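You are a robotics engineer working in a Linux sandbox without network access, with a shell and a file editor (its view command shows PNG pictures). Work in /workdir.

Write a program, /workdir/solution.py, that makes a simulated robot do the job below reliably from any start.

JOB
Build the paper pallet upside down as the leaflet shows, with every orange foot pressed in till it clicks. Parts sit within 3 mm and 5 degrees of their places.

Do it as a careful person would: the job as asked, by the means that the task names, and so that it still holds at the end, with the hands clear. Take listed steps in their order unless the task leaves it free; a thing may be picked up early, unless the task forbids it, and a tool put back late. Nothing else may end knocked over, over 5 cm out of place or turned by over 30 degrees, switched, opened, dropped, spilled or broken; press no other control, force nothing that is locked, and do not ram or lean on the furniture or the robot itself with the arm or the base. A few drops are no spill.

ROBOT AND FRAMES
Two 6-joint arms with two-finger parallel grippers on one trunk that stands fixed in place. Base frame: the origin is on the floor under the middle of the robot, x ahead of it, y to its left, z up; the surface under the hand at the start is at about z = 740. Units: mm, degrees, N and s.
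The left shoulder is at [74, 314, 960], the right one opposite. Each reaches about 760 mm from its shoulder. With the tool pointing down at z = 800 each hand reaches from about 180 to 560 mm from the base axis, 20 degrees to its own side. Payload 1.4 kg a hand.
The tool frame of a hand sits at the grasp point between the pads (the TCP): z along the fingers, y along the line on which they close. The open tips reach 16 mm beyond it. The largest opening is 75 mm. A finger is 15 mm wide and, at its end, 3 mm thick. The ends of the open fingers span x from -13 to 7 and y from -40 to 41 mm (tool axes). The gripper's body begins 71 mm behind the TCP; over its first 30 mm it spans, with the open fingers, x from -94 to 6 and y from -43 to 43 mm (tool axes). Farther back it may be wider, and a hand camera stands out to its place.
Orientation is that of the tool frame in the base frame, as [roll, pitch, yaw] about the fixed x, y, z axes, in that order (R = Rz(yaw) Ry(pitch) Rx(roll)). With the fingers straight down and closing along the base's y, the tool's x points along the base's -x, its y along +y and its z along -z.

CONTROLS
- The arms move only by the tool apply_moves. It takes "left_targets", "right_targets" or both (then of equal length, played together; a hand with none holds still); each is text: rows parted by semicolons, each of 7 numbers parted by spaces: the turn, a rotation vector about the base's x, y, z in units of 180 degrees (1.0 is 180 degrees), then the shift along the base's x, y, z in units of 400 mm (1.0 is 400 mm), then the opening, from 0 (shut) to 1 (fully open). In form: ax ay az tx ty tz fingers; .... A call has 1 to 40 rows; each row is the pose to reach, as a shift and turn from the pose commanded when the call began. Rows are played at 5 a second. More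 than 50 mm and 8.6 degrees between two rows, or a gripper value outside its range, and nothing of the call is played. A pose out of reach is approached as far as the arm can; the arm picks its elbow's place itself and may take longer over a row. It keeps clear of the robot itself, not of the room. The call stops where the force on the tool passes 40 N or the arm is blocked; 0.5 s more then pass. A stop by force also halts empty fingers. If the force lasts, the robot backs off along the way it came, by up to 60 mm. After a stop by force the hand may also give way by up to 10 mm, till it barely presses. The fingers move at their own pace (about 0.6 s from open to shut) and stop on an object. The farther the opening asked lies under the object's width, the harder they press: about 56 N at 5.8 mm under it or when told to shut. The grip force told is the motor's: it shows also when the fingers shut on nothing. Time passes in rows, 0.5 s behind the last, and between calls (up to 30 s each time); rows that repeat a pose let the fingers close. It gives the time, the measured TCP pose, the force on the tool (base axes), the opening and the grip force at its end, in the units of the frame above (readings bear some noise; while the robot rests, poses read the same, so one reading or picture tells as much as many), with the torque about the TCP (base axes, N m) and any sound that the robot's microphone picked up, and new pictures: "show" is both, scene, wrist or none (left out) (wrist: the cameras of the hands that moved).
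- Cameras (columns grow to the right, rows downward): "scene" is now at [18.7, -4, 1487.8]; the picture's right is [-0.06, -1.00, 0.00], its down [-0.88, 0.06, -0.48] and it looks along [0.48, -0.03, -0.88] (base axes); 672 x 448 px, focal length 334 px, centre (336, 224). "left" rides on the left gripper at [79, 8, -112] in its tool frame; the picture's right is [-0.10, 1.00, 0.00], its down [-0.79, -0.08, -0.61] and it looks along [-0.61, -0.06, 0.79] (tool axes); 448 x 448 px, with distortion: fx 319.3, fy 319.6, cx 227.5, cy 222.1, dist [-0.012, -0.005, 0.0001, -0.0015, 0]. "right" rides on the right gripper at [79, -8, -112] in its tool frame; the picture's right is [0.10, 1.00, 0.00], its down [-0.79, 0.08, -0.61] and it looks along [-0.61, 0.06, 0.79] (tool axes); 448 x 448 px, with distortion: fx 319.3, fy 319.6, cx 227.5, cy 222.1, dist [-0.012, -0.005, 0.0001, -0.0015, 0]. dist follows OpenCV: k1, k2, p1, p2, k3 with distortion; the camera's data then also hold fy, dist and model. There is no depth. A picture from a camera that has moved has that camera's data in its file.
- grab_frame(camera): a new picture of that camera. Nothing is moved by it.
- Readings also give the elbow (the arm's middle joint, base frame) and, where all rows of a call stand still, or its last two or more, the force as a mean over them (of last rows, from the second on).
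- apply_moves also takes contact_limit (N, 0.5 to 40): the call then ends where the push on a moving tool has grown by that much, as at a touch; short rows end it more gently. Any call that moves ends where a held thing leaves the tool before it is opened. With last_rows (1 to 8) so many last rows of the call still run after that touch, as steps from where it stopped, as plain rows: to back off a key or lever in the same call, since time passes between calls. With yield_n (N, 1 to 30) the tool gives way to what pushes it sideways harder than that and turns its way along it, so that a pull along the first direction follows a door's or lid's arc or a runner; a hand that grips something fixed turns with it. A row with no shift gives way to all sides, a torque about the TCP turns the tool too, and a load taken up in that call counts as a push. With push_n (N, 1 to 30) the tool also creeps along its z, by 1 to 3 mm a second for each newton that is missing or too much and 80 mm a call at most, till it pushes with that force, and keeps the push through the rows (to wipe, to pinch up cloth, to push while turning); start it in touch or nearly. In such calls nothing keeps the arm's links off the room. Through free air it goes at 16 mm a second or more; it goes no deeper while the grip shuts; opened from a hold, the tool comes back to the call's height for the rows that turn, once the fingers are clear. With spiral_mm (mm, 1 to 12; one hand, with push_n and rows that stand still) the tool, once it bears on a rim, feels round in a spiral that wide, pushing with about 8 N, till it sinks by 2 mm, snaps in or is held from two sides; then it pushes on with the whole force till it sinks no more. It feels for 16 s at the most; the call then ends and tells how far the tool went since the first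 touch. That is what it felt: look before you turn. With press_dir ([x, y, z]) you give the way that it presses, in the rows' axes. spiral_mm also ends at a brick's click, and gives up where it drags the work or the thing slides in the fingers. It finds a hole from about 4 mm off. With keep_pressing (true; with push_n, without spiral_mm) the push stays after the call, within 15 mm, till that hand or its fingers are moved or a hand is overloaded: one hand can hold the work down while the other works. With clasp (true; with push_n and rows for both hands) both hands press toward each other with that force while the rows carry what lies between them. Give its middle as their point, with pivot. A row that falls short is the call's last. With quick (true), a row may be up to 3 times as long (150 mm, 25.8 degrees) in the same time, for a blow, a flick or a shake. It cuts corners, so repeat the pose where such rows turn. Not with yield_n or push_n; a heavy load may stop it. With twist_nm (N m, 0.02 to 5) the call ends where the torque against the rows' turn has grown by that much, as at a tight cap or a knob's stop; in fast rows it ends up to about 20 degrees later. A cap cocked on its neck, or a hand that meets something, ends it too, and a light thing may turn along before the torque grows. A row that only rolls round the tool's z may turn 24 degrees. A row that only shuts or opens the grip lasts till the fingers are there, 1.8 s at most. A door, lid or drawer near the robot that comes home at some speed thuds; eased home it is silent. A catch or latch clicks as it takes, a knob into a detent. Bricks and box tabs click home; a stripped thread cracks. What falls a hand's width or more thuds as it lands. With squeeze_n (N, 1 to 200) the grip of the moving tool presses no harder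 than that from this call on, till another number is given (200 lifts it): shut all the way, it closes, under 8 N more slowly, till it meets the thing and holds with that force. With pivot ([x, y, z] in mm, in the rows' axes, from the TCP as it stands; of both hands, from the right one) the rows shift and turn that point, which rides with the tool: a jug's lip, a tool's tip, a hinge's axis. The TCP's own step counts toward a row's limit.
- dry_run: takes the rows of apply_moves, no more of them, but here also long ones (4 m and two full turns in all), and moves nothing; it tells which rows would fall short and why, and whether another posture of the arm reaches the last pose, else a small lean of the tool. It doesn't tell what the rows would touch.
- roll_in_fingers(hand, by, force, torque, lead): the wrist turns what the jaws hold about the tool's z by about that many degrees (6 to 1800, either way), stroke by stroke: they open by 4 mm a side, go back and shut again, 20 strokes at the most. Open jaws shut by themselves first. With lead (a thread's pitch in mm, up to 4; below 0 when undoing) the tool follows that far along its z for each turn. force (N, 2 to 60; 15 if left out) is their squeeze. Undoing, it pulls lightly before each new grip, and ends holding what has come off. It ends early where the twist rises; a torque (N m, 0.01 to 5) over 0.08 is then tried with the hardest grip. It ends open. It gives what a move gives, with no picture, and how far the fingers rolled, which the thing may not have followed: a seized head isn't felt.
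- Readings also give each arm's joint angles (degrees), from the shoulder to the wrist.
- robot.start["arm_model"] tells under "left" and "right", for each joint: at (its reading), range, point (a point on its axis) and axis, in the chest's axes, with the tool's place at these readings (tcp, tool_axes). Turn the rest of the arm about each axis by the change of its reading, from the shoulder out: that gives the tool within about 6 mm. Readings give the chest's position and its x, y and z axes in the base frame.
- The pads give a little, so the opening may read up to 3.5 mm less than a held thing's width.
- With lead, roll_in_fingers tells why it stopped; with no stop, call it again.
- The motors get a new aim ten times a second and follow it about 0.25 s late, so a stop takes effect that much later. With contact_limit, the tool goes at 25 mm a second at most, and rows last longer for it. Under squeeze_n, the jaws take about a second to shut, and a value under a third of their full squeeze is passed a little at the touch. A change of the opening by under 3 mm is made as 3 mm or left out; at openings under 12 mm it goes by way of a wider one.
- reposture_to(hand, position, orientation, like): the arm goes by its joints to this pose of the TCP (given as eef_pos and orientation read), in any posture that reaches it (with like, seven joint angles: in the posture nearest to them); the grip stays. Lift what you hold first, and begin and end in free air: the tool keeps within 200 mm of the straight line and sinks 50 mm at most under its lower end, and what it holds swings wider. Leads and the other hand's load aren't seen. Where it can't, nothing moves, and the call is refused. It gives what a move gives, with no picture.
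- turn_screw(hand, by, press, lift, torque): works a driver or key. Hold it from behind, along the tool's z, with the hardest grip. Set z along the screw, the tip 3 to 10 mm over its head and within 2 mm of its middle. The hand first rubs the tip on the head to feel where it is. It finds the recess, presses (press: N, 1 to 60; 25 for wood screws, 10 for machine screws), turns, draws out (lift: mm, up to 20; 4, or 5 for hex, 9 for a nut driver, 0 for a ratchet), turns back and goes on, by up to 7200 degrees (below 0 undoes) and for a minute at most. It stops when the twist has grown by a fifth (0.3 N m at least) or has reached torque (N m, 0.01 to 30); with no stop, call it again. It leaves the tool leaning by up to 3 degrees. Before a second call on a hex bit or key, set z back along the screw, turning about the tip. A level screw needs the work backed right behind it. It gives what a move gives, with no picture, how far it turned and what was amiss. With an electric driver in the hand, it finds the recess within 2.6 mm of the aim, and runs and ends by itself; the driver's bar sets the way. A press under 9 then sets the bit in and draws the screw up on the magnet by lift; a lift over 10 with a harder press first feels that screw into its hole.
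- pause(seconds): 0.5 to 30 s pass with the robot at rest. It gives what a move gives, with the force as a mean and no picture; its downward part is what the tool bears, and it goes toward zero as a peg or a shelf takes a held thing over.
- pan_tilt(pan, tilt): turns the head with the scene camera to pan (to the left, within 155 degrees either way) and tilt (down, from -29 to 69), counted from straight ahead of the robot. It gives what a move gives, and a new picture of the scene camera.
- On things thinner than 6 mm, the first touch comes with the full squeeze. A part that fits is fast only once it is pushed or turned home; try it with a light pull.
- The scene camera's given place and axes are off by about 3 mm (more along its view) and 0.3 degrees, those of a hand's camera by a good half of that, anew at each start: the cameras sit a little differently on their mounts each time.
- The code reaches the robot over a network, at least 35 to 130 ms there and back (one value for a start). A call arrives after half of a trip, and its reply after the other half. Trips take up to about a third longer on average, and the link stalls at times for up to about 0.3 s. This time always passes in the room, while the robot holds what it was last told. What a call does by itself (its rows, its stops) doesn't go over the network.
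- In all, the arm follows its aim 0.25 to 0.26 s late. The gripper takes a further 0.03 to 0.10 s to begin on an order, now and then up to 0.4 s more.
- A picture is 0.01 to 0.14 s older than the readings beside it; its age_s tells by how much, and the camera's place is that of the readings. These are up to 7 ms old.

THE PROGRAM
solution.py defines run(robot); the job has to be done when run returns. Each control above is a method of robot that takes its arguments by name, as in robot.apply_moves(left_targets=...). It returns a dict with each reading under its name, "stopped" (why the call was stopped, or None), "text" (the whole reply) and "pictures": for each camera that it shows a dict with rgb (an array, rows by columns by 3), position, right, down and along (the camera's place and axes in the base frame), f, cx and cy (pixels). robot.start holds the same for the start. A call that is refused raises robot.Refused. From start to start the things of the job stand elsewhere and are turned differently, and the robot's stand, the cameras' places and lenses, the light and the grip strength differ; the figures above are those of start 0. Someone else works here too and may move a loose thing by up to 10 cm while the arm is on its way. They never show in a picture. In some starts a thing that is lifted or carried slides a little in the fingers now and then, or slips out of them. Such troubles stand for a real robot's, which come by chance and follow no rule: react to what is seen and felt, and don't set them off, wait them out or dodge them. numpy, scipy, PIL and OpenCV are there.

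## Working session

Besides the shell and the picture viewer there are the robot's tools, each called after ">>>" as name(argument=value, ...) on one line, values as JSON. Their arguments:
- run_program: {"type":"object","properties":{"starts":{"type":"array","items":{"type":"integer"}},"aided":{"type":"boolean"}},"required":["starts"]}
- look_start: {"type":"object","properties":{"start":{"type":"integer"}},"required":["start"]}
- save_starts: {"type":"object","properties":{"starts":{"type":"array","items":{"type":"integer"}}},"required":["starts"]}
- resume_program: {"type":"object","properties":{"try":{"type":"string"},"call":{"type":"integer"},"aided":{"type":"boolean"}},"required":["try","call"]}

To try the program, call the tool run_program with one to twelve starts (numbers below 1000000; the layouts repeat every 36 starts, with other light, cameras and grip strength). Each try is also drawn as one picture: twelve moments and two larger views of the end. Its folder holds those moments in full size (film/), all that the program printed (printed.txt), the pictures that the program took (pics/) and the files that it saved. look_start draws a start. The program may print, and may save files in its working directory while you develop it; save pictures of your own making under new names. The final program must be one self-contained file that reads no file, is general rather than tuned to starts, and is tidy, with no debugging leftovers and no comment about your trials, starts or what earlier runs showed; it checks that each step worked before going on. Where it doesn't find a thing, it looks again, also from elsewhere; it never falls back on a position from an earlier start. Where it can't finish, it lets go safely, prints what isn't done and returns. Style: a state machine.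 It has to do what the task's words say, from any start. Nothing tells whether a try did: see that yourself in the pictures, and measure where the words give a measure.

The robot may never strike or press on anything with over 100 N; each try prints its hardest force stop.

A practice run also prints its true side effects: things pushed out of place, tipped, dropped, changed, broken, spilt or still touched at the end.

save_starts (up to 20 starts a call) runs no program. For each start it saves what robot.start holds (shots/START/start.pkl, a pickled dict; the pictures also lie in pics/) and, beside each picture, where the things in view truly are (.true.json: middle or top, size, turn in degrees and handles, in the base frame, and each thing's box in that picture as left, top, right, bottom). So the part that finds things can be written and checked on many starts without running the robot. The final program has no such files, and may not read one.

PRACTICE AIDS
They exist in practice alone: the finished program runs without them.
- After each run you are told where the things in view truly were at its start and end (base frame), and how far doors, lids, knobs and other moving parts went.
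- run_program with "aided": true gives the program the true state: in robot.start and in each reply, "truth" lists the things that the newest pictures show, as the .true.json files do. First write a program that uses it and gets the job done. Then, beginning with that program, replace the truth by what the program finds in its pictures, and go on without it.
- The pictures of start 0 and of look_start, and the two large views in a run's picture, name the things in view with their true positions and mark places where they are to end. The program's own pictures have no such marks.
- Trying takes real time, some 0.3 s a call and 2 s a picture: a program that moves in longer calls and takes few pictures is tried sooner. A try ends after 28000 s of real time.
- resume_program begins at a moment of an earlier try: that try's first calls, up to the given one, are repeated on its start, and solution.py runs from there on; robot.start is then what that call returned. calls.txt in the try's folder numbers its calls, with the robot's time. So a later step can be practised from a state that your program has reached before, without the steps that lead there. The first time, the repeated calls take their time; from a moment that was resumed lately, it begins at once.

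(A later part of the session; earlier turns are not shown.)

View /workdir/dev/a.png

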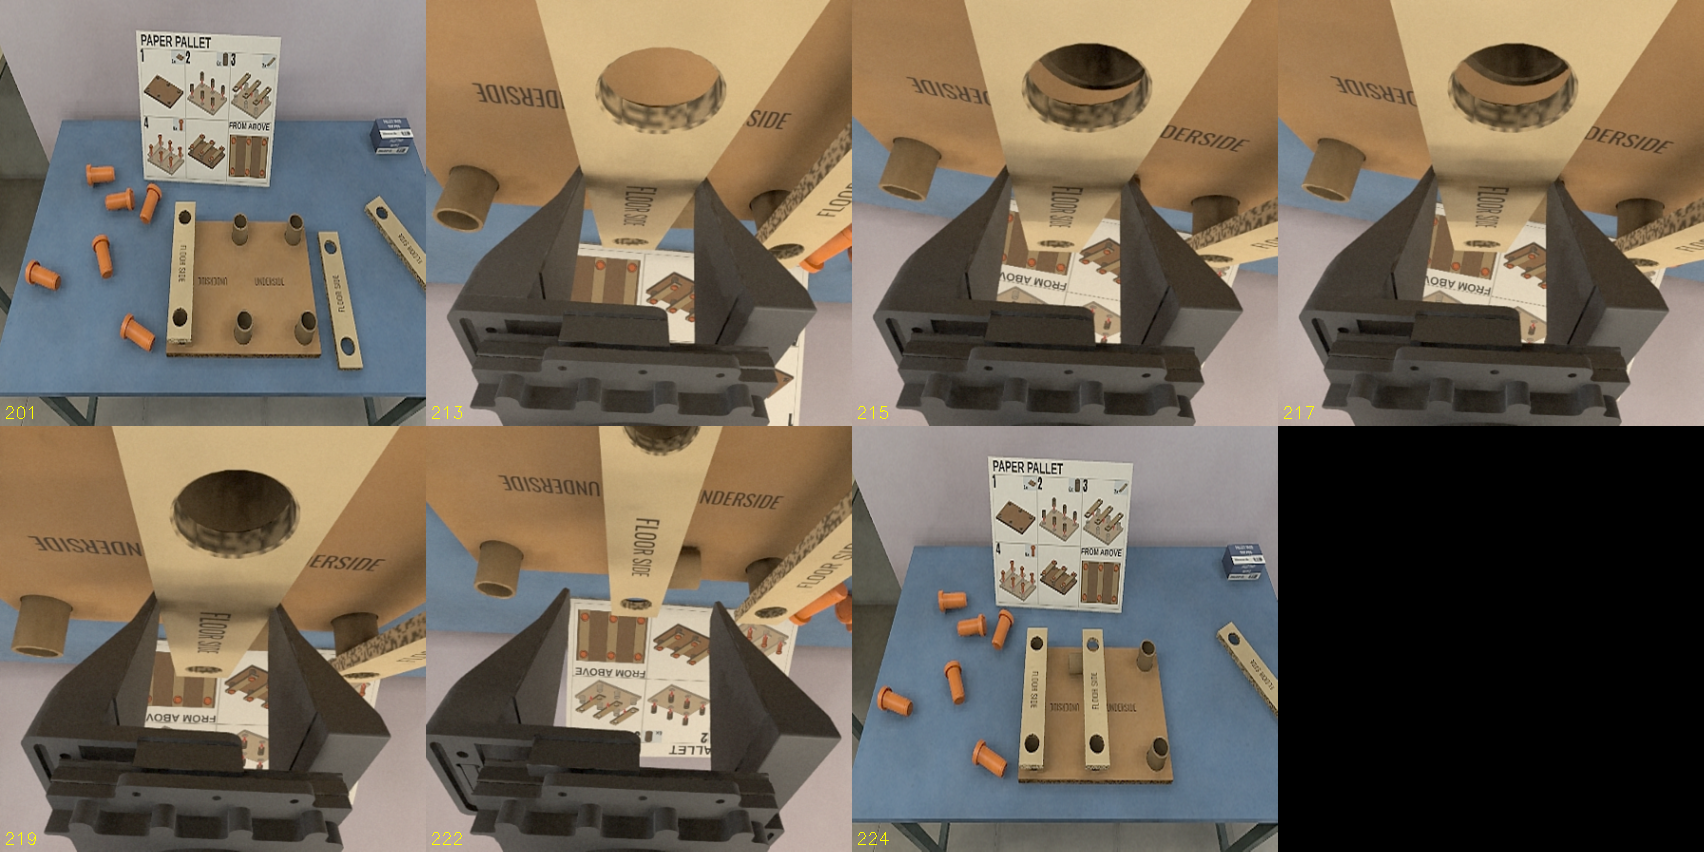

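```bash
cd /workdir && ls && wc -l src/*.py && cat src/a_geom.py
```

```text
data
dev
pics
runs
shots
solution.py
src
src_021
src_024
start0
   150 src/a_geom.py
   239 src/b_arm.py
   196 src/c_parts.py
   293 src/d_view.py
   172 src/e_plan.py
   158 src/f_survey.py
   235 src/g_pallet.py
   249 src/h_planner.py
   369 src/i_hand.py
   216 src/j_job.py
  2277 total
import math
from contextlib import suppress

import cv2
import numpy as np
from scipy.spatial.transform import Rotation

UP = np.array([0.0, 0.0, 1.0])


# ---------------------------------------------------------------- geometry
# Poses are 4 x 4 matrices; lengths are in mm and angles in degrees.

def unit(v):
    v = np.asarray(v, float)
    return v / np.maximum(np.linalg.norm(v, axis=-1, keepdims=True), 1e-9)


def rot_x(a):
    c, s = math.cos(math.radians(a)), math.sin(math.radians(a))
    return np.array([[1.0, 0, 0], [0, c, -s], [0, s, c]])


def rot_y(a):
    c, s = math.cos(math.radians(a)), math.sin(math.radians(a))
    return np.array([[c, 0, s], [0, 1.0, 0], [-s, 0, c]])


def rot_z(a):
    c, s = math.cos(math.radians(a)), math.sin(math.radians(a))
    return np.array([[c, -s, 0], [s, c, 0], [0, 0, 1.0]])


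def rot(vector):
    return cv2.Rodrigues(np.radians(np.asarray(vector, float)))[0]


def turn_of(matrix):
    return Rotation.from_matrix(matrix[:3, :3]).as_rotvec(degrees=True)


def pose(place=(0, 0, 0), turn=None):
    out = np.eye(4)
    out[:3, 3] = place
    if turn is not None:
        out[:3, :3] = turn
    return out


def inverse(T):
    return pose(-T[:3, :3].T @ T[:3, 3], T[:3, :3].T)


def carry(T, points):
    return np.asarray(points, float) @ T[:3, :3].T + T[:3, 3]


def shifted(T, by):
    return pose(T[:3, 3] + by, T[:3, :3])


def nudged(T, twist):
    """T shifted and turned about its origin, both in the outer frame's axes."""
    return pose(T[:3, 3] + twist[:3], rot(twist[3:]) @ T[:3, :3])


def twist_between(start, end):
    return np.r_[end[:3, 3] - start[:3, 3], turn_of(end[:3, :3] @ start[:3, :3].T)]


def angle_between(a, b):
    return math.degrees(math.acos(min(1.0, max(-1.0, float(unit(a) @ unit(b))))))


def heading(v):
    return math.degrees(math.atan2(v[1], v[0]))


def swing(a, b):
    """The least turn that takes direction a to direction b."""
    return rot(unit(np.cross(a, b)) * angle_between(a, b))


# -------------------------------------------------------------- kinematics

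SIDES = {"left": 1, "right": -1}
JOINT_LOW = np.array([-148.0, -88, 2, -88, 2, -118])
JOINT_HIGH = np.array([173.0, 118, 175, 88, 178, 118])
SHOULDER_OUT, UPPER_ARM, FOREARM, WRIST = 20.0, 264.0, np.array([-60.0, 0, 245]), 73.75
TCP_FROM_WRIST = np.array([44.0, 0, 166.57])
FOREARM_LENGTH = float(np.linalg.norm(FOREARM))
FOREARM_BEND = math.degrees(math.atan2(-FOREARM[0], FOREARM[2]))
LONGEST_REACH = UPPER_ARM + FOREARM_LENGTH - 1.8


def arm_base(side):
    return np.array([60.0, 300.0 * SIDES[side], 960.0])


def arm_chain(side, q):
    """The tool's pose and the places of shoulder, elbow and both wrist joints."""
    sign = SIDES[side]
    plane = rot_z(-sign * q[0])
    shoulder = arm_base(side) + plane[:, 0] * SHOULDER_OUT
    elbow = shoulder + plane @ rot_y(q[1])[:, 2] * UPPER_ARM
    pitch = elbow + plane @ rot_y(q[1] + q[2]) @ FOREARM
    turn = plane @ rot_y(q[1] + q[2] + q[3])
    wrist = pitch + turn[:, 2] * WRIST
    turn = turn @ rot_x(-sign * (q[4] - 90)) @ rot_z(-sign * q[5])
    return pose(wrist + turn @ TCP_FROM_WRIST, turn), np.array([shoulder, elbow, pitch, wrist])


def forward(side, q):
    return arm_chain(side, q)[0]


def arm_plane(side, T):
    """For tool poses: the arm's azimuth, the wrist's pitch, and how far out and up the forearm's end lies."""
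    R = T[..., :3, :3]
    wrist = T[..., :3, 3] - R @ TCP_FROM_WRIST - arm_base(side)
    azimuth = np.arctan2(wrist[..., 1], wrist[..., 0])
    pitch = np.arctan2(R[..., 0, 2] * np.cos(azimuth) + R[..., 1, 2] * np.sin(azimuth), R[..., 2, 2]) % (2 * np.pi)
    out = np.hypot(wrist[..., 0], wrist[..., 1]) - SHOULDER_OUT - WRIST * np.sin(pitch)
    return azimuth, pitch, out, wrist[..., 2] - WRIST * np.cos(pitch)


def overreach(side, T):
    """The shifts by which tool poses lie beyond the arm's reach."""
    azimuth, _, out, up = arm_plane(side, T)
    excess = np.maximum(1 - LONGEST_REACH / np.hypot(out, up), 0)
    return np.stack([out * np.cos(azimuth), out * np.sin(azimuth), up], axis=-1) * excess[..., None]


def backward(side, T):
    """Joint angles, elbow up, for a tool pose or a stack of them; beyond reach the arm falls short."""
    sign = SIDES[side]
    azimuth, pitch, out, up = arm_plane(side, T)
    across = T[..., 1, :3] * np.cos(azimuth)[..., None] - T[..., 0, :3] * np.sin(azimuth)[..., None]
    span = np.clip(np.hypot(out, up), 50, LONGEST_REACH)
    elbow = np.arccos((span ** 2 - UPPER_ARM ** 2 - FOREARM_LENGTH ** 2) / (2 * UPPER_ARM * FOREARM_LENGTH))
    shoulder = np.arctan2(out, up) - np.arctan2(FOREARM_LENGTH * np.sin(elbow), UPPER_ARM + FOREARM_LENGTH * np.cos(elbow))
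    elbow = elbow + math.radians(FOREARM_BEND)
    return np.degrees(np.stack([-sign * azimuth, shoulder, elbow, pitch - shoulder - elbow,
                                np.pi / 2 + sign * np.arcsin(np.clip(across[..., 2], -1, 1)),
                                -sign * np.arctan2(across[..., 0], across[..., 1])], axis=-1))


def joint_room(q):
    """Degrees left to the nearest joint stop."""
    return np.minimum(q - JOINT_LOW, JOINT_HIGH - q).min(axis=-1)
```

```bash
cd /workdir && cat src/b_arm.py
```

```text
# --------------------------------------------------------------------- arm

class Calibration:
    """Kalman filter on how the true tool pose differs from the one that is read.

    State: joint offsets (6), passing joint errors (6), base shift and tilt (6),
    tool shift and turn (6), sag of shoulder, elbow and wrist (3) and more or less backlash (6).
    """

    PASSING = slice(6, 12)
    SPREAD = np.r_[1, 1.5, 2, 2, 2, 3, [0.18] * 6, 6, 6, 3, 0.3, 0.3, 0.01, 2, 2, 2, 0.3, 0.3, 0.01, 1, 1, 0.7,
                   [0.08] * 6]
    BACKLASH = np.array([0.17, 0.07, 0.07, 0.09, 0.09, 0.09])

    def __init__(self, side):
        self.side = side
        self.x = np.zeros(len(self.SPREAD))
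        self.P = np.diag(self.SPREAD ** 2)

    @property
    def backlash(self):
        return np.maximum(self.BACKLASH + self.x[27:], 0)

    def _joint_errors(self, q, way, x):
        sag = np.sin(np.radians(np.cumsum(q[1:4]) - [0, FOREARM_BEND, 0]))
        return x[:6] + x[self.PASSING] - (self.BACKLASH + x[27:]) * way + np.r_[0, x[24:27] * sag, 0, 0]

    def _frames(self, x):
        base = pose(arm_base(self.side))
        return nudged(base, x[12:18]) @ inverse(base), nudged(np.eye(4), x[18:24])

    def tool(self, q, way=0, x=None):
        """True tool pose at the readings q, reached with the joints moving that way."""
        x = self.x if x is None else x
        base, tool = self._frames(x)
        return base @ forward(self.side, q + self._joint_errors(q, way, x)) @ tool

    def nominal(self, T):
        base, tool = self._frames(self.x)
        return inverse(base) @ T @ inverse(tool)

    def overreach(self, T):
        """The shifts by which true tool poses lie beyond reach; neither they nor the read ones may stretch the arm."""
        true, read = overreach(self.side, T), overreach(self.side, self.nominal(T))
        return np.where(np.linalg.norm(true, axis=-1, keepdims=True) > np.linalg.norm(read, axis=-1, keepdims=True), true, read)

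    def joints(self, T):
        """The readings at which the tool truly has the pose T (or a stack of poses), or comes nearest to it."""
        T = np.array(T)
        T[..., :3, 3] -= self.overreach(T)
        true = backward(self.side, self.nominal(T))
        sag = np.sin(np.radians(np.cumsum(true[..., 1:4], axis=-1) - [0, FOREARM_BEND, 0]))
        q = true - self.x[:6] - self.x[self.PASSING]
        q[..., 1:4] -= self.x[24:27] * sag
        return q

    def travelled(self, by):
        keep = np.ones(len(self.x))
        keep[self.PASSING] = np.exp(-np.abs(by).max() / 40 - np.minimum(np.abs(by), 1) * 0.1)
        self.x *= keep
        self.P = self.P * np.outer(keep, keep) + np.diag((1 - keep ** 2) * self.SPREAD ** 2)

    def distrust(self):
        """Allows for a larger error of the joints where the arm stands now."""
        self.P[self.PASSING, self.PASSING] += np.eye(6) * 0.6 ** 2

    def _slope(self, q, way):
        here = self.tool(q, way)
        steps = np.eye(len(self.x)) * 0.01
        return np.array([twist_between(here, self.tool(q, way, self.x + s)) for s in steps]).T / 0.01

    def doubt(self, q, way):
        slope = self._slope(q, way)
        return slope @ self.P @ slope.T

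    def learn(self, q, way, seen, doubt_after):
        """Takes in a tool pose and its covariance that were fitted from the present doubt."""
        slope = self._slope(q, way)
        before = slope @ self.P @ slope.T
        gain = self.P @ slope.T @ np.linalg.inv(before)
        for _ in range(3):
            self.x = self.x + gain @ twist_between(self.tool(q, way), seen)
        self.P = self.P - gain @ (before - doubt_after) @ gain.T


class Mishap(Exception):
    """A step did not go as meant."""


class Link:
    """The robot's controls, with the last readings and all that was heard."""

    def __init__(self, robot):
        self.robot, self.reply, self.sounds, self.arms = robot, robot.start, [], []

    def call(self, name, **arguments):
        reply = getattr(self.robot, name)(**arguments)
        logcall(name, arguments, reply)  #DEV
        if reply.get("heard"):
            self.sounds.append(str(reply["heard"]))
        if "left_eef_pos" in reply:
            self.reply = reply
            for arm in self.arms:
                arm.refresh()
        return reply

    @property
    def clicks(self):
        return sum(sound.count("snap") for sound in self.sounds)

    def view(self, camera):
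        return View(self.call("grab_frame", camera=camera)["pictures"][camera])


class Arm:
    """Moves one arm by true tool poses, leading each joint by what its friction holds back."""

    STIFFNESS = np.array([80.0, 80, 80, 10, 10, 10])

    def __init__(self, link, side):
        self.link, self.side = link, side
        self.calibration = Calibration(side)
        self.q = self._read_joints()
        self.aim, self.aim_known = self.q.copy(), True
        self.way = np.zeros(6)
        self.bias = np.array([0, -0.2, -0.1, -0.1, 0, 0])
        self.drag = np.array([0.45, 1.2, 0.8, 0.8, 0.65, 0.6])
        self.opening, self.failed_poses = 75.0, []
        link.arms.append(self)

    def _read_joints(self):
        return np.delete(np.array(self.link.reply[self.side + "_joint angles"], float), 2)

    def refresh(self):
        """Takes the joints from the pose reading, which is finer than the joint readings."""
        read = self._read_joints()
        fine = backward(self.side, self.read_pose())
        q = np.clip(fine, read - 0.06, read + 0.06) if np.all(np.abs(fine - read) < 1) else read
        self.calibration.travelled(np.where(np.abs(q - self.q) > 0.1, q - self.q, 0))
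        self.way = np.clip(self.way + (q - self.q) / 0.2, -1, 1)
        self.q = q

    def read_pose(self):
        reply = self.link.reply
        turn = Rotation.from_euler("xyz", reply[self.side + "_orientation"], degrees=True)
        return pose(reply[self.side + "_eef_pos"], turn.as_matrix())

    @property
    def tool(self):
        return self.calibration.tool(self.q, self.way)

    @property
    def width(self):
        return self.link.reply[self.side + "_width"]

    @property
    def force(self):
        return np.array(self.link.reply[self.side + "_force"])

    def _rows_between(self, last, aim):
        count = 1
        while True:
            rows = [last + (aim - last) * k / count for k in range(count + 1)]
            poses = [forward(self.side, row) for row in rows]
            steps = np.array([twist_between(a, b) for a, b in zip(poses, poses[1:])])
            excess = max(np.linalg.norm(steps[:, :3], axis=1).max() / 48, np.linalg.norm(steps[:, 3:], axis=1).max() / 8.4)
            if excess <= 1:
                return rows[1:]
            count = max(count + 1, int(count * excess))

    def play(self, aims, **options):
        """Plays joint aims as rows."""
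        rows = [row for last, aim in zip([self.aim] + list(aims), aims) for row in self._rows_between(last, aim)]
        for first in range(0, len(rows), 40):
            batch, origin = rows[first:first + 40], forward(self.side, self.aim)
            steps = [twist_between(origin, forward(self.side, aim)) for aim in batch]
            text = "; ".join(" ".join("%.5f" % v for v in (*s[3:] / 180, *s[:3] / 400, self.opening / 75)) for s in steps)
            reply = self.link.call("apply_moves", **{self.side + "_targets": text}, **options)
            self.aim = batch[-1]
            if reply["stopped"] or any("out of reach" in key for key in reply):
                self.aim, self.aim_known = self.q + self.bias, False
                raise Mishap("the %s arm stopped: %s" % (self.side, reply["stopped"] or "out of reach"))

    def lead(self, q):
        """How far each joint's aim has to run ahead of it; the shoulder rubs harder the more it bears."""
        out = np.linalg.norm(arm_chain(self.side, q)[1][3, :2] - arm_base(self.side)[:2])
        return self.drag * [1, max(out, 230) / 340, 1, 1, 1, 1]

    def follow(self, path, rest=1, free=True):
        """Leads the joints through these angles; in free air it learns from where they come to rest."""
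        play = self.calibration.backlash
        aims, last, way, run = [], self.q - play * self.way, self.way * 0.6, np.zeros(6)
        for q in path:
            moving = np.abs(q - last) > 0.08
            run = np.where(moving, np.where(run * (q - last) > 0, run, 0) + q - last, run)
            way, last = np.where(moving, np.sign(q - last), way), np.where(moving, q, last)
            aims.append(np.clip(last + self.bias + way * (self.lead(q) + play), JOINT_LOW + 0.3, JOINT_HIGH - 0.3))
        self.play(aims + aims[-1:] * rest)
        self.way = np.where(np.abs(run) > 0.35, np.sign(run), self.way)
        if free and self.aim_known:
            miss = np.where(np.abs(way) == 1, np.clip(last + way * play - self.q, -1, 1), 0)
            self.bias += 0.3 * miss
            self.drag = np.clip(self.drag + 0.08 * way * miss, 0.2, 1.8)
        elif free:
            self.aim, self.aim_known = self.q + self.bias + way * self.lead(self.q), True

    def line(self, start, goal, step):
        """Joint angles along the straight way between two tool poses."""
        twist = twist_between(start, goal)
        count = int(max(np.linalg.norm(twist[:3]), 4 * np.linalg.norm(twist[3:])) / step) + 1
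        return list(self.calibration.joints(np.array([nudged(start, twist * k / count) for k in range(1, count + 1)])))

    def glide(self, goal, step=12.0, free=True):
        self.follow(self.line(self.tool, goal, step), free=free)

    def descend(self, goal, height):
        """Comes down to a pose from this height, each time in the same way, so that its miss repeats."""
        top = raised(goal, height)
        rise = self.line(self.tool, raised(self.tool, max(0.0, top[2, 3] - self.tool[2, 3])), 12)
        way_down = self.line(top, goal, 3.5)
        start = self.calibration.joints(top)
        still = np.abs(way_down[-1] - start) < 0.4
        aside = start - 0.8 * still * np.where(way_down[-1] - start < -0.05, -1, 1)
        self.follow(rise + [aside, aside, start] + way_down, free=False)

    def bearing(self, force):
        """The change of the joints' aims that makes the tool bear down, slantwise where that spares the weak wrist."""
        here = forward(self.side, self.q)[:3, 3]
        levers = np.array([forward(self.side, self.q + step)[:3, 3] - here for step in np.eye(6) * 0.01]) / math.radians(0.01)
        down, out = (np.degrees(force * levers @ way / 1000 / self.STIFFNESS)
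                     for way in (-UP, unit((here - arm_base(self.side)) * [1, 1, 0])))
        change = down + out * np.clip((np.clip(down[3], -5, 5) - down[3]) / out[3], -0.3, 0.3)
        return np.r_[change[:3], np.clip(change[3:], -6, 6)]

    def grip(self, opening, rows=4, **options):
        self.opening = opening
        self.play([self.aim] * rows, **options)
```

```bash
cd /workdir && cat src/c_parts.py src/e_plan.py
```

```text
# ------------------------------------------------------------------- parts
# Each part's frame lies in its middle. Solids are (half sizes, centre height, round).

TABLE = 740.0
CORE_RADIUS, CORE_BORE, CORE_HALF = 22.0, 18.0, 30.0
SHAFT_RADIUS, FLANGE_RADIUS, FOOT_HALF, FLANGE_UNDER = 16.8, 24.0, 41.0, 29.0
DECK_HALF, RUNNER_HALF = np.array([200.0, 150, 10]), np.array([150.0, 29, 8])
COLUMNS, HOLE_OUT = (-160.0, 0.0, 160.0), 110.0
HOLES = [(x, y) for x in COLUMNS for y in (-HOLE_OUT, HOLE_OUT)]
RECESS_DEPTH, RECESS_RADIUS, DISC_RADIUS = 10.0, 23.3, 16.3
RUNNER_HOLE, CHAMFER, RUNNER_BORE_DEPTH = 18.2, 1.2, 6.0

# For each kind, the ways it can rest: the tilt of its axis and the height of its middle.
RESTS = {"deck": [(0, DECK_HALF[2])], "runner": [(0, RUNNER_HALF[2])], "core": [(0, CORE_HALF), (90, CORE_RADIUS)],
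         "foot": [(0, FOOT_HALF), (84.1, 21.0), (180, FOOT_HALF)]}

SOLIDS = {
    "deck": [(DECK_HALF, 0.0, False)],
    "runner": [(RUNNER_HALF, 0.0, False)],
    "core": [(np.array([CORE_RADIUS, CORE_RADIUS, CORE_HALF]), 0.0, True)],
    "foot": [(np.array([SHAFT_RADIUS, SHAFT_RADIUS, 35.0]), -6.0, True),
             (np.array([FLANGE_RADIUS, FLANGE_RADIUS, 6.0]), 35.0, True)],
}

# Kinds of edge, by what tells their inner side from their outer side, and the pixels by which blur shifts each.
WARM, BRIGHT, DISC, ORANGE, GLOSS, PALE, TUBE, BORE = EDGE_KINDS = range(8)
BLEED = np.array([0.2, -0.2, 0.0, 0.0, 0.1, 0.3, 0.0, -0.2])


def circle(centre, radius, count, kind, inward=False):
    angle = (np.arange(count) + 0.5) * 2 * np.pi / count
    out = np.c_[np.cos(angle), np.sin(angle), np.zeros(count)]
    return np.c_[centre + radius * out, np.cross(UP, out), -out if inward else out, np.full(count, kind)]


def segment(start, end, outward, spacing, kind):
    start, end = np.asarray(start, float), np.asarray(end, float)
    count = max(2, int(np.linalg.norm(end - start) / spacing))
    along = (np.arange(count)[:, None] + 0.5) / count
    return np.c_[start + (end - start) * along, np.tile(np.r_[unit(end - start), unit(outward), kind], (count, 1))]


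def rays_hit(solids, eye, points, grow=0.0, beyond=np.inf):
    """Which rays from the eye meet the solids, no farther than so much beyond their point."""
    way = points - eye
    reach = 1 + beyond / np.linalg.norm(way, axis=1)
    way = np.where(np.abs(way) < 1e-6, 1e-6, way)
    hit = np.zeros(len(points), bool)
    for half, height, is_round in solids:
        origin = eye - [0, 0, height]
        a, b = (-half - grow - origin) / way, (half + grow - origin) / way
        near, far = np.minimum(a, b).max(axis=1), np.maximum(a, b).min(axis=1)
        if is_round:
            square = (way[:, :2] ** 2).sum(axis=1)
            middle = -(way[:, :2] @ origin[:2]) / square
            room = middle ** 2 - (origin[:2] @ origin[:2] - (half[0] + grow) ** 2) / square
            span = np.sqrt(np.maximum(room, 0))
            near, far = np.maximum(near, middle - span), np.minimum(far, middle + span)
        hit |= (near < far) & (far > 0) & (near < reach)
    return hit


class Part:
    """A thing on the table: its kind, its pose and the solids that it fills."""

    def __init__(self, kind, at, solids=None):
        self.kind, self.at = kind, at
        self.solids = solids or SOLIDS[kind]
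        self.failures, self.seen_from = 0, None

    @property
    def place(self):
        return self.at[:3, 3]

    @property
    def axis(self):
        return self.at[:3, 2]

    def distance(self, points):
        """Signed distance of points from the part's surface."""
        local = (points - self.place) @ self.at[:3, :3]
        best = np.inf
        for half, height, is_round in self.solids:
            gap = np.abs(local - [0, 0, height]) - half
            if is_round:
                gap = np.stack([np.hypot(local[..., 0], local[..., 1]) - half[0], gap[..., 2]], axis=-1)
            best = np.minimum(best, np.linalg.norm(np.maximum(gap, 0), axis=-1) + np.minimum(gap.max(axis=-1), 0))
        return best

    def hulls(self):
        """For each solid, points whose convex hull it is."""
        out = []
        for half, height, is_round in self.solids:
            ring = circle(0, 1, 16, 0)[:, :2] if is_round else np.array([[1, 1], [1, -1], [-1, 1], [-1, -1]])
            points = np.array([(x, y, z) for x, y in ring for z in (-1, 1)]) * half + height * UP
            out.append(carry(self.at, points))
        return out

    @property
    def bottom(self):
        return min(hull[:, 2].min() for hull in self.hulls())

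    def at_rest(self, floor):
        """The pose in which the part comes to rest when it is let go on a level surface."""
        lean = angle_between(self.axis, UP)
        lean = min(lean, 180 - lean) if self.kind == "core" else lean
        tilt, height = min(RESTS[self.kind], key=lambda rest: abs(rest[0] - lean))
        way = self.axis if 0 < tilt < 180 else self.at[:3, 0]
        return pose(np.r_[self.place[:2], floor + height], rot_z(heading(way)) @ rot_y(tilt))

    def propped(self):
        """The poses, higher or with one end higher, that look much alike from where the part was first seen."""
        if self.seen_from is None:
            return []
        half = self.at[:3, 0] * RUNNER_HALF[0] if self.kind == "runner" else self.axis * FOOT_HALF
        ends = [[end + (self.seen_from - end) * up / (self.seen_from - end)[2] for up in range(-20, 61, 20)]
                for end in (self.place - half, self.place + half)]
        return [pose((a + b) / 2, swing(half, b - a) @ self.at[:3, :3]) for a in ends[0] for b in ends[1]
                if abs(np.linalg.norm(b - a) / np.linalg.norm(2 * half) - 1) < 0.15]

    def bounds(self):
        """The lowest and the highest corner of a box round the part."""
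        half = np.max([half + abs(height) * UP for half, height, _ in self.solids], axis=0)
        reach = np.abs(self.at[:3, :3]) @ half
        return self.place - reach, self.place + reach

    def hides(self, eye, points, grow, beyond):
        back = inverse(self.at)
        return rays_hit(self.solids, carry(back, eye), carry(back, points), grow, beyond)

    def edges(self, eye):
        """Points, directions, outward normals and kinds of the edges seen from the eye."""
        local_eye = carry(inverse(self.at), eye)
        rows = getattr(self, "_%s_edges" % self.kind)(local_eye)
        turn = self.at[:3, :3].T
        points, along = carry(self.at, rows[:, :3]), rows[:, 3:6] @ turn
        normal = unit(np.cross(points - eye, along))
        normal *= np.where((normal * (rows[:, 6:9] @ turn)).sum(axis=1) < 0, -1, 1)[:, None]
        return points, along, normal, rows[:, 9].astype(int)

    @staticmethod
    def _board_edges(half, eye, spacing, free_kind):
        rows = []
        for out in np.array([[1.0, 0, 0], [-1, 0, 0], [0, 1, 0], [0, -1, 0]]):
            middle, run = (out + UP) * half, np.cross(UP, out) * (half - 3)
            wall_seen = (eye - middle) @ out > 0.1 * abs(eye[2])
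            rows.append(segment(middle - run, middle + run, out, spacing, BRIGHT if wall_seen else free_kind))
        return rows

    def _deck_edges(self, eye):
        rows = self._board_edges(DECK_HALF, eye, 10, WARM)
        for hole in [np.array([x, y, DECK_HALF[2]]) for x, y in HOLES]:
            disc = circle(hole - RECESS_DEPTH * UP, DISC_RADIUS, 24, DISC, inward=True)
            at_mouth = disc[:, :3] + (eye - disc[:, :3]) * RECESS_DEPTH / (eye[2] - disc[0, 2])
            rows.append(disc[np.linalg.norm(at_mouth - hole, axis=1) < RECESS_RADIUS - 1.5])
            if np.linalg.norm(eye - hole) < 260:
                rows.append(circle(hole, RECESS_RADIUS, 24, BRIGHT, inward=True))
        return np.vstack(rows)

    def _runner_edges(self, eye):
        rows = self._board_edges(RUNNER_HALF, eye, 6, PALE)
        for x in (-HOLE_OUT, HOLE_OUT):
            rows.append(circle(np.array([x, 0, RUNNER_HALF[2] - CHAMFER / 2]), RUNNER_HOLE + CHAMFER / 2, 24, PALE, inward=True))
        return np.vstack(rows)

    def _outline(self, eye, rims, tubes, kind):
        """The outline of a round part with these rims (height, radius) and walls (from, to, radius)."""
        rows = [circle(height * UP, radius, 32, kind) for height, radius in rims]
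        away = max(np.hypot(eye[0], eye[1]), 1e-6)
        for low, high, radius in tubes:
            if away > radius + 1:
                for sense in (-1, 1):
                    out = rot_z(heading(eye) + sense * math.degrees(math.acos(radius / away)))[:, 0]
                    rows.append(segment(radius * out + low * UP, radius * out + high * UP, out, 4, kind))
        rows = np.vstack(rows)
        normal = unit(np.cross(rows[:, :3] - eye, rows[:, 3:6]))
        normal *= np.sign((normal * (rows[:, :3] - np.clip(rows[:, 2:3], -25, 35) * UP)).sum(axis=1))[:, None]
        rows[:, 6:9] = normal
        return rows[~rays_hit(self.solids, eye, rows[:, :3] + 1.4 * normal)]

    def _core_edges(self, eye):
        rows = [self._outline(eye, [(-CORE_HALF, CORE_RADIUS), (CORE_HALF, CORE_RADIUS)],
                              [(-CORE_HALF, CORE_HALF, CORE_RADIUS)], TUBE)]
        if abs(eye[2]) - CORE_HALF > 0.3 * np.hypot(eye[0], eye[1]):
            rows.append(circle(np.sign(eye[2]) * (CORE_HALF - 0.7) * UP, CORE_BORE, 28, BORE, inward=True))
        return np.vstack(rows)

    def _foot_edges(self, eye):
        rims = [(-FOOT_HALF, SHAFT_RADIUS - 1.5), (FLANGE_UNDER, FLANGE_RADIUS), (FOOT_HALF - 1, FLANGE_RADIUS - 0.3)]
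        tubes = [(-FOOT_HALF + 4, FLANGE_UNDER, SHAFT_RADIUS), (FLANGE_UNDER, FOOT_HALF - 1, FLANGE_RADIUS)]
        rows = self._outline(eye, rims, tubes, ORANGE)
        if eye[2] > FOOT_HALF:
            rows[rows[:, 2] == FOOT_HALF - 1, 9] = GLOSS
        return rows


# ------------------------------------------------------------------ grasps

DOWN = np.diag([-1.0, 1, -1])
PAD = np.array([-3.0, 0, 1])
FINGER_END = 16.0
ROBOT_BODY = [Part("robot", pose((0, 0, 585)), [(np.array([166.0, 440, 300]), 0.0, False)]),
              Part("robot", pose((0, 0, 1200)), [(np.array([60.0, 60, 400]), 0.0, True)])] + [
              Part("robot", pose(arm_base(side)), [(np.array([55.0, 55, 90]), 0.0, True)]) for side in SIDES]


def finger_rows(width):
    """Slices through a finger, from its tip back: z, least and greatest x, inner and outer y."""
    z = np.array([14.0, 4, -8, -21, -35, -49, -63])
    back = np.interp(z, [-58, -48, -35, -20, 0, 16], [-94, -72, -53, -36, -16, -6])
    return np.c_[z, back, np.full(7, 6.0), np.full(7, width / 2), width / 2 + 4 + 0.3 * (14 - z)]


def hand_balls(side, width):
    """Balls that fill the hand at an opening: x, y, z and radius in the tool's frame."""
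    balls = [(x, y, -84, 18) for x in (-80, -56, -32, -8) for y in (-28, 0, 28)]
    balls += [(-44, 0, -125, 38), (-44, 0, -190, 68), (25, 0, -128, 12), (55, 0, -128, 12), (87, 8 * SIDES[side], -123, 20)]
    for z, back, front, inner, outer in finger_rows(width):
        radius = (outer - inner) / 2
        for x in np.linspace(back + radius, front - radius, 2 if z > 0 else 4):
            balls += [(x, sense * (inner + radius), z, radius) for sense in (-1, 1)]
    return np.array(balls)


def part_balls(part):
    if part.kind == "runner":
        return np.array([(x, y, 0, 11) for x in np.linspace(-142, 142, 15) for y in (-20, 0, 20)])
    return np.array([(0, 0, z, 26) for z in ((-24, 0, 28) if part.kind == "foot" else (-16, 16))])


def clearance(tools, balls, obstacles):
    """For each tool pose, the least gap between its balls and the table or the obstacles, up to 30."""
    points = (tools[:, :3, :3] @ balls[:, :3].T + tools[:, :3, 3:]).transpose(0, 2, 1).reshape(-1, 3)
    radii = np.tile(balls[:, 3], len(tools))
    low, high = points.T - radii - 30, points.T + radii + 30
    gaps = np.minimum(points[:, 2] - TABLE - radii, 30)
    for obstacle in obstacles:
        least, most = obstacle.bounds()
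        near = np.flatnonzero((low[0] < most[0]) & (high[0] > least[0]) & (low[1] < most[1]) & (high[1] > least[1])
                              & (low[2] < most[2]))
        gaps[near] = np.minimum(gaps[near], obstacle.distance(points[near]) - radii[near])
    return gaps.reshape(len(tools), -1).min(axis=1)


class Grasp:
    """A way to hold a part: how far along it, how the hand leans against it, and the width held.

    An awkward grasp may also stop short of the part's middle, or close askew to it.
    With no width, it is a touch with the tips of the shut fingers.
    """

    def __init__(self, along, lean, width, cost=0.0, short=0.0, skew=0.0):
        self.along, self.lean, self.width, self.cost, self.short, self.skew = along, lean, width, cost, short, skew
        self.opening = 72 if skew else min(width + 16, 72) if width else 0
        self.point = PAD + short * UP if width else np.array([-6 * np.sign(lean), 0, FINGER_END])

    def tools(self, part, side):
        """The tool poses that hold the part in this way."""
        turn = rot_y(self.lean) @ DOWN
        if part.kind == "runner":
            tip = FINGER_END * math.cos(math.radians(self.lean)) + 6 * abs(math.sin(math.radians(self.lean)))
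            return part.at @ SPINS[[0, len(SPINS) // 2]] @ pose((self.along, 0, tip - 4.5), turn)
        first = UP if abs(part.axis[2]) < 0.8 else part.place - arm_base(side)
        across = unit(np.cross(part.axis, first))
        frame = pose(part.place + part.axis * self.along, np.c_[np.cross(across, part.axis), across, part.axis])
        return frame @ SPINS @ pose(turn=rot_x(self.skew) @ turn) @ pose(-self.point)


def hole_slant(along, lean):
    """How slantwise the hand's camera sees the best hole of a runner that is held in this way; infinite if it sees none."""
    holes = (np.array([[-HOLE_OUT, 0, 0], [HOLE_OUT, 0, 0]]) - [along, 0, 0]) @ rot_y(lean) @ DOWN
    angles = np.degrees(np.arctan2(79 - holes[:, 0], 115 + holes[:, 2]))
    return np.where((angles > 9) & (angles < 51), np.abs(angles - lean), np.inf).min()


SPINS = np.array([pose(turn=rot_z(angle)) for angle in range(0, 360, 12)])
GRASPS = {
    "core": [Grasp(16, lean, 44, 0.004 * abs(lean)) for lean in range(-64, 65, 8)]
            + [Grasp(21, lean, 44, 0.5 + (short / 11) ** 2, short) for lean in (-56, -62, -66, -69) for short in (7, 13, 19)],
    "foot": [Grasp(35, lean, 48, 0.008 * abs(lean)) for lean in range(-84, 85, 6)],
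    "runner": [Grasp(along, lean, 58, 0.01 * abs(along) + (hole_slant(along, lean) / 50) ** 2)
               for along in range(-90, 91, 15) for lean in range(-45, 28, 9) if hole_slant(along, lean) < 90],
}
PRESSES = [Grasp(FOOT_HALF, lean, 0) for lean in range(-60, 31, 3)]
STROKE = Grasp(0, 0, 0)
AWKWARD_GRASPS = {
    "core": [Grasp(along, lean, 44, (short / 11) ** 2, short) for along in (-16, 0, 16, 23) for short in (0, 7, 13, 19)
             for lean in range(-132, 133, 6)],
    "foot": [Grasp(along, sense * lean, width, (short / 9) ** 2 + (skew / 22) ** 2, short, skew)
             for along, width in ((35, 48), (8, 34), (-14, 34), (-30, 34)) for short in (0, 6, 11) for skew in (0, -18, 18, -34, 34)
             for lean in range(24, 157, 12) for sense in (-1, 1) if short < 11 or width < 48],
    "runner": [Grasp(along, lean, 58, 0.01 * abs(along)) for along in range(-125, 126, 25) for lean in range(-60, 61, 15)],
}


def backed_off(tools, share=1.0):
    """Where the hand waits and looks before it goes in to these poses."""
    out = np.array(tools)
    out[..., :3, 3] += share * (35 * UP - 55 * out[..., :3, 2])
    return out


def raised(tools, by):
    out = np.array(tools)
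    out[..., 2, 3] += by
    return out


def reach_costs(arm, tools, width, obstacles):
    """How awkward it is to go to each pose, back off from it and lift from it; infinite if it can't be done."""
    ways = np.array([tools, backed_off(tools, 0.35), backed_off(tools), raised(tools, 70)])
    beyond = arm.calibration.overreach(ways)
    ways[..., :3, 3] -= beyond
    beyond = np.linalg.norm(beyond, axis=-1)
    joints = arm.calibration.joints(ways)
    room = np.minimum(joint_room(joints[0]), joint_room(joints[1:]).min(axis=0) + 2)
    costs = np.full(len(tools), np.inf)
    fit = np.flatnonzero((room > 3) & (beyond[0] == 0) & (beyond[1] < 4) & (tools[:, 2, 2] < 0.15))
    if len(fit):
        gap = clearance(ways[:3, fit].reshape(-1, 4, 4), hand_balls(arm.side, width), obstacles).reshape(3, -1).min(axis=0)
        lean = np.arccos(-tools[fit, 2, 2].clip(-1, 1))
        bend = np.minimum(joints[0, fit, 2], backward(arm.side, tools[fit])[:, 2]) - FOREARM_BEND - 8
        costs[fit] = (np.where(gap > 0.5, 2.5 * np.exp(-gap.clip(0) / 4), np.inf) + 2 * np.exp(-room[fit] / 8)
                      + 2 * np.exp(-bend / 10) + 0.6 * lean ** 2 + 0.5 * np.abs(tools[fit, 2, 1]) + tools[fit, 2, 1] ** 2)
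    for failed in arm.failed_poses:
        costs += np.exp(-(((tools - failed)[:, :3] / [0.4, 0.4, 0.4, 40]) ** 2).sum(axis=(1, 2)))
    return costs


class Stand:
    """A pose in which a part rests, with the cost and the best tool pose for each arm and grasp there."""

    def __init__(self, part, arms, grasps, obstacles, cost=0.0):
        self.part, self.cost = part, cost
        self.options = [(arm, grasp) for arm in arms for grasp in grasps]
        tools = np.array([grasp.tools(part, arm.side) for arm, grasp in self.options])
        costs = np.empty(tools.shape[:2])
        for arm, opening in {(arm, grasp.opening) for arm, grasp in self.options}:
            these = [(a, grasp.opening) == (arm, opening) for a, grasp in self.options]
            costs[these] = reach_costs(arm, tools[these].reshape(-1, 4, 4), opening, obstacles).reshape(-1, tools.shape[1])
        self.costs = costs.min(axis=1) + [grasp.cost / 2 for _, grasp in self.options]
        self.tools = tools[np.arange(len(tools)), costs.argmin(axis=1)]


class Transfer:
    """One arm taking a part at one tool pose and putting it down at another."""

    def __init__(self, part, arm, grasp, take, put, cost, goal=None):
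        self.part, self.arm, self.grasp, self.take, self.put = part, arm, grasp, take, put
        self.cost, self.origin, self.goal, self.slot = cost, part.at, goal, None

    @classmethod
    def between(cls, source, target):
        costs = source.costs + target.costs + source.cost + target.cost
        best = int(costs.argmin())
        return cls(source.part, *source.options[best], source.tools[best], target.tools[best], costs[best], target.part.at)


def cheapest_route(sources, relays, targets):
    """The cheapest chain of up to three transfers from a source to a target: its cost and its first transfer."""
    onward = {target: 0.0 for target in targets}
    for _ in range(2):
        onward.update({relay: min(Transfer.between(relay, stand).cost + rest for stand, rest in onward.items())
                       for relay in relays})
    routes = [(Transfer.between(source, stand), rest) for source in sources for stand, rest in onward.items()]
    return min(((first.cost + rest, first) for first, rest in routes), key=lambda route: route[0], default=(np.inf, None))
```

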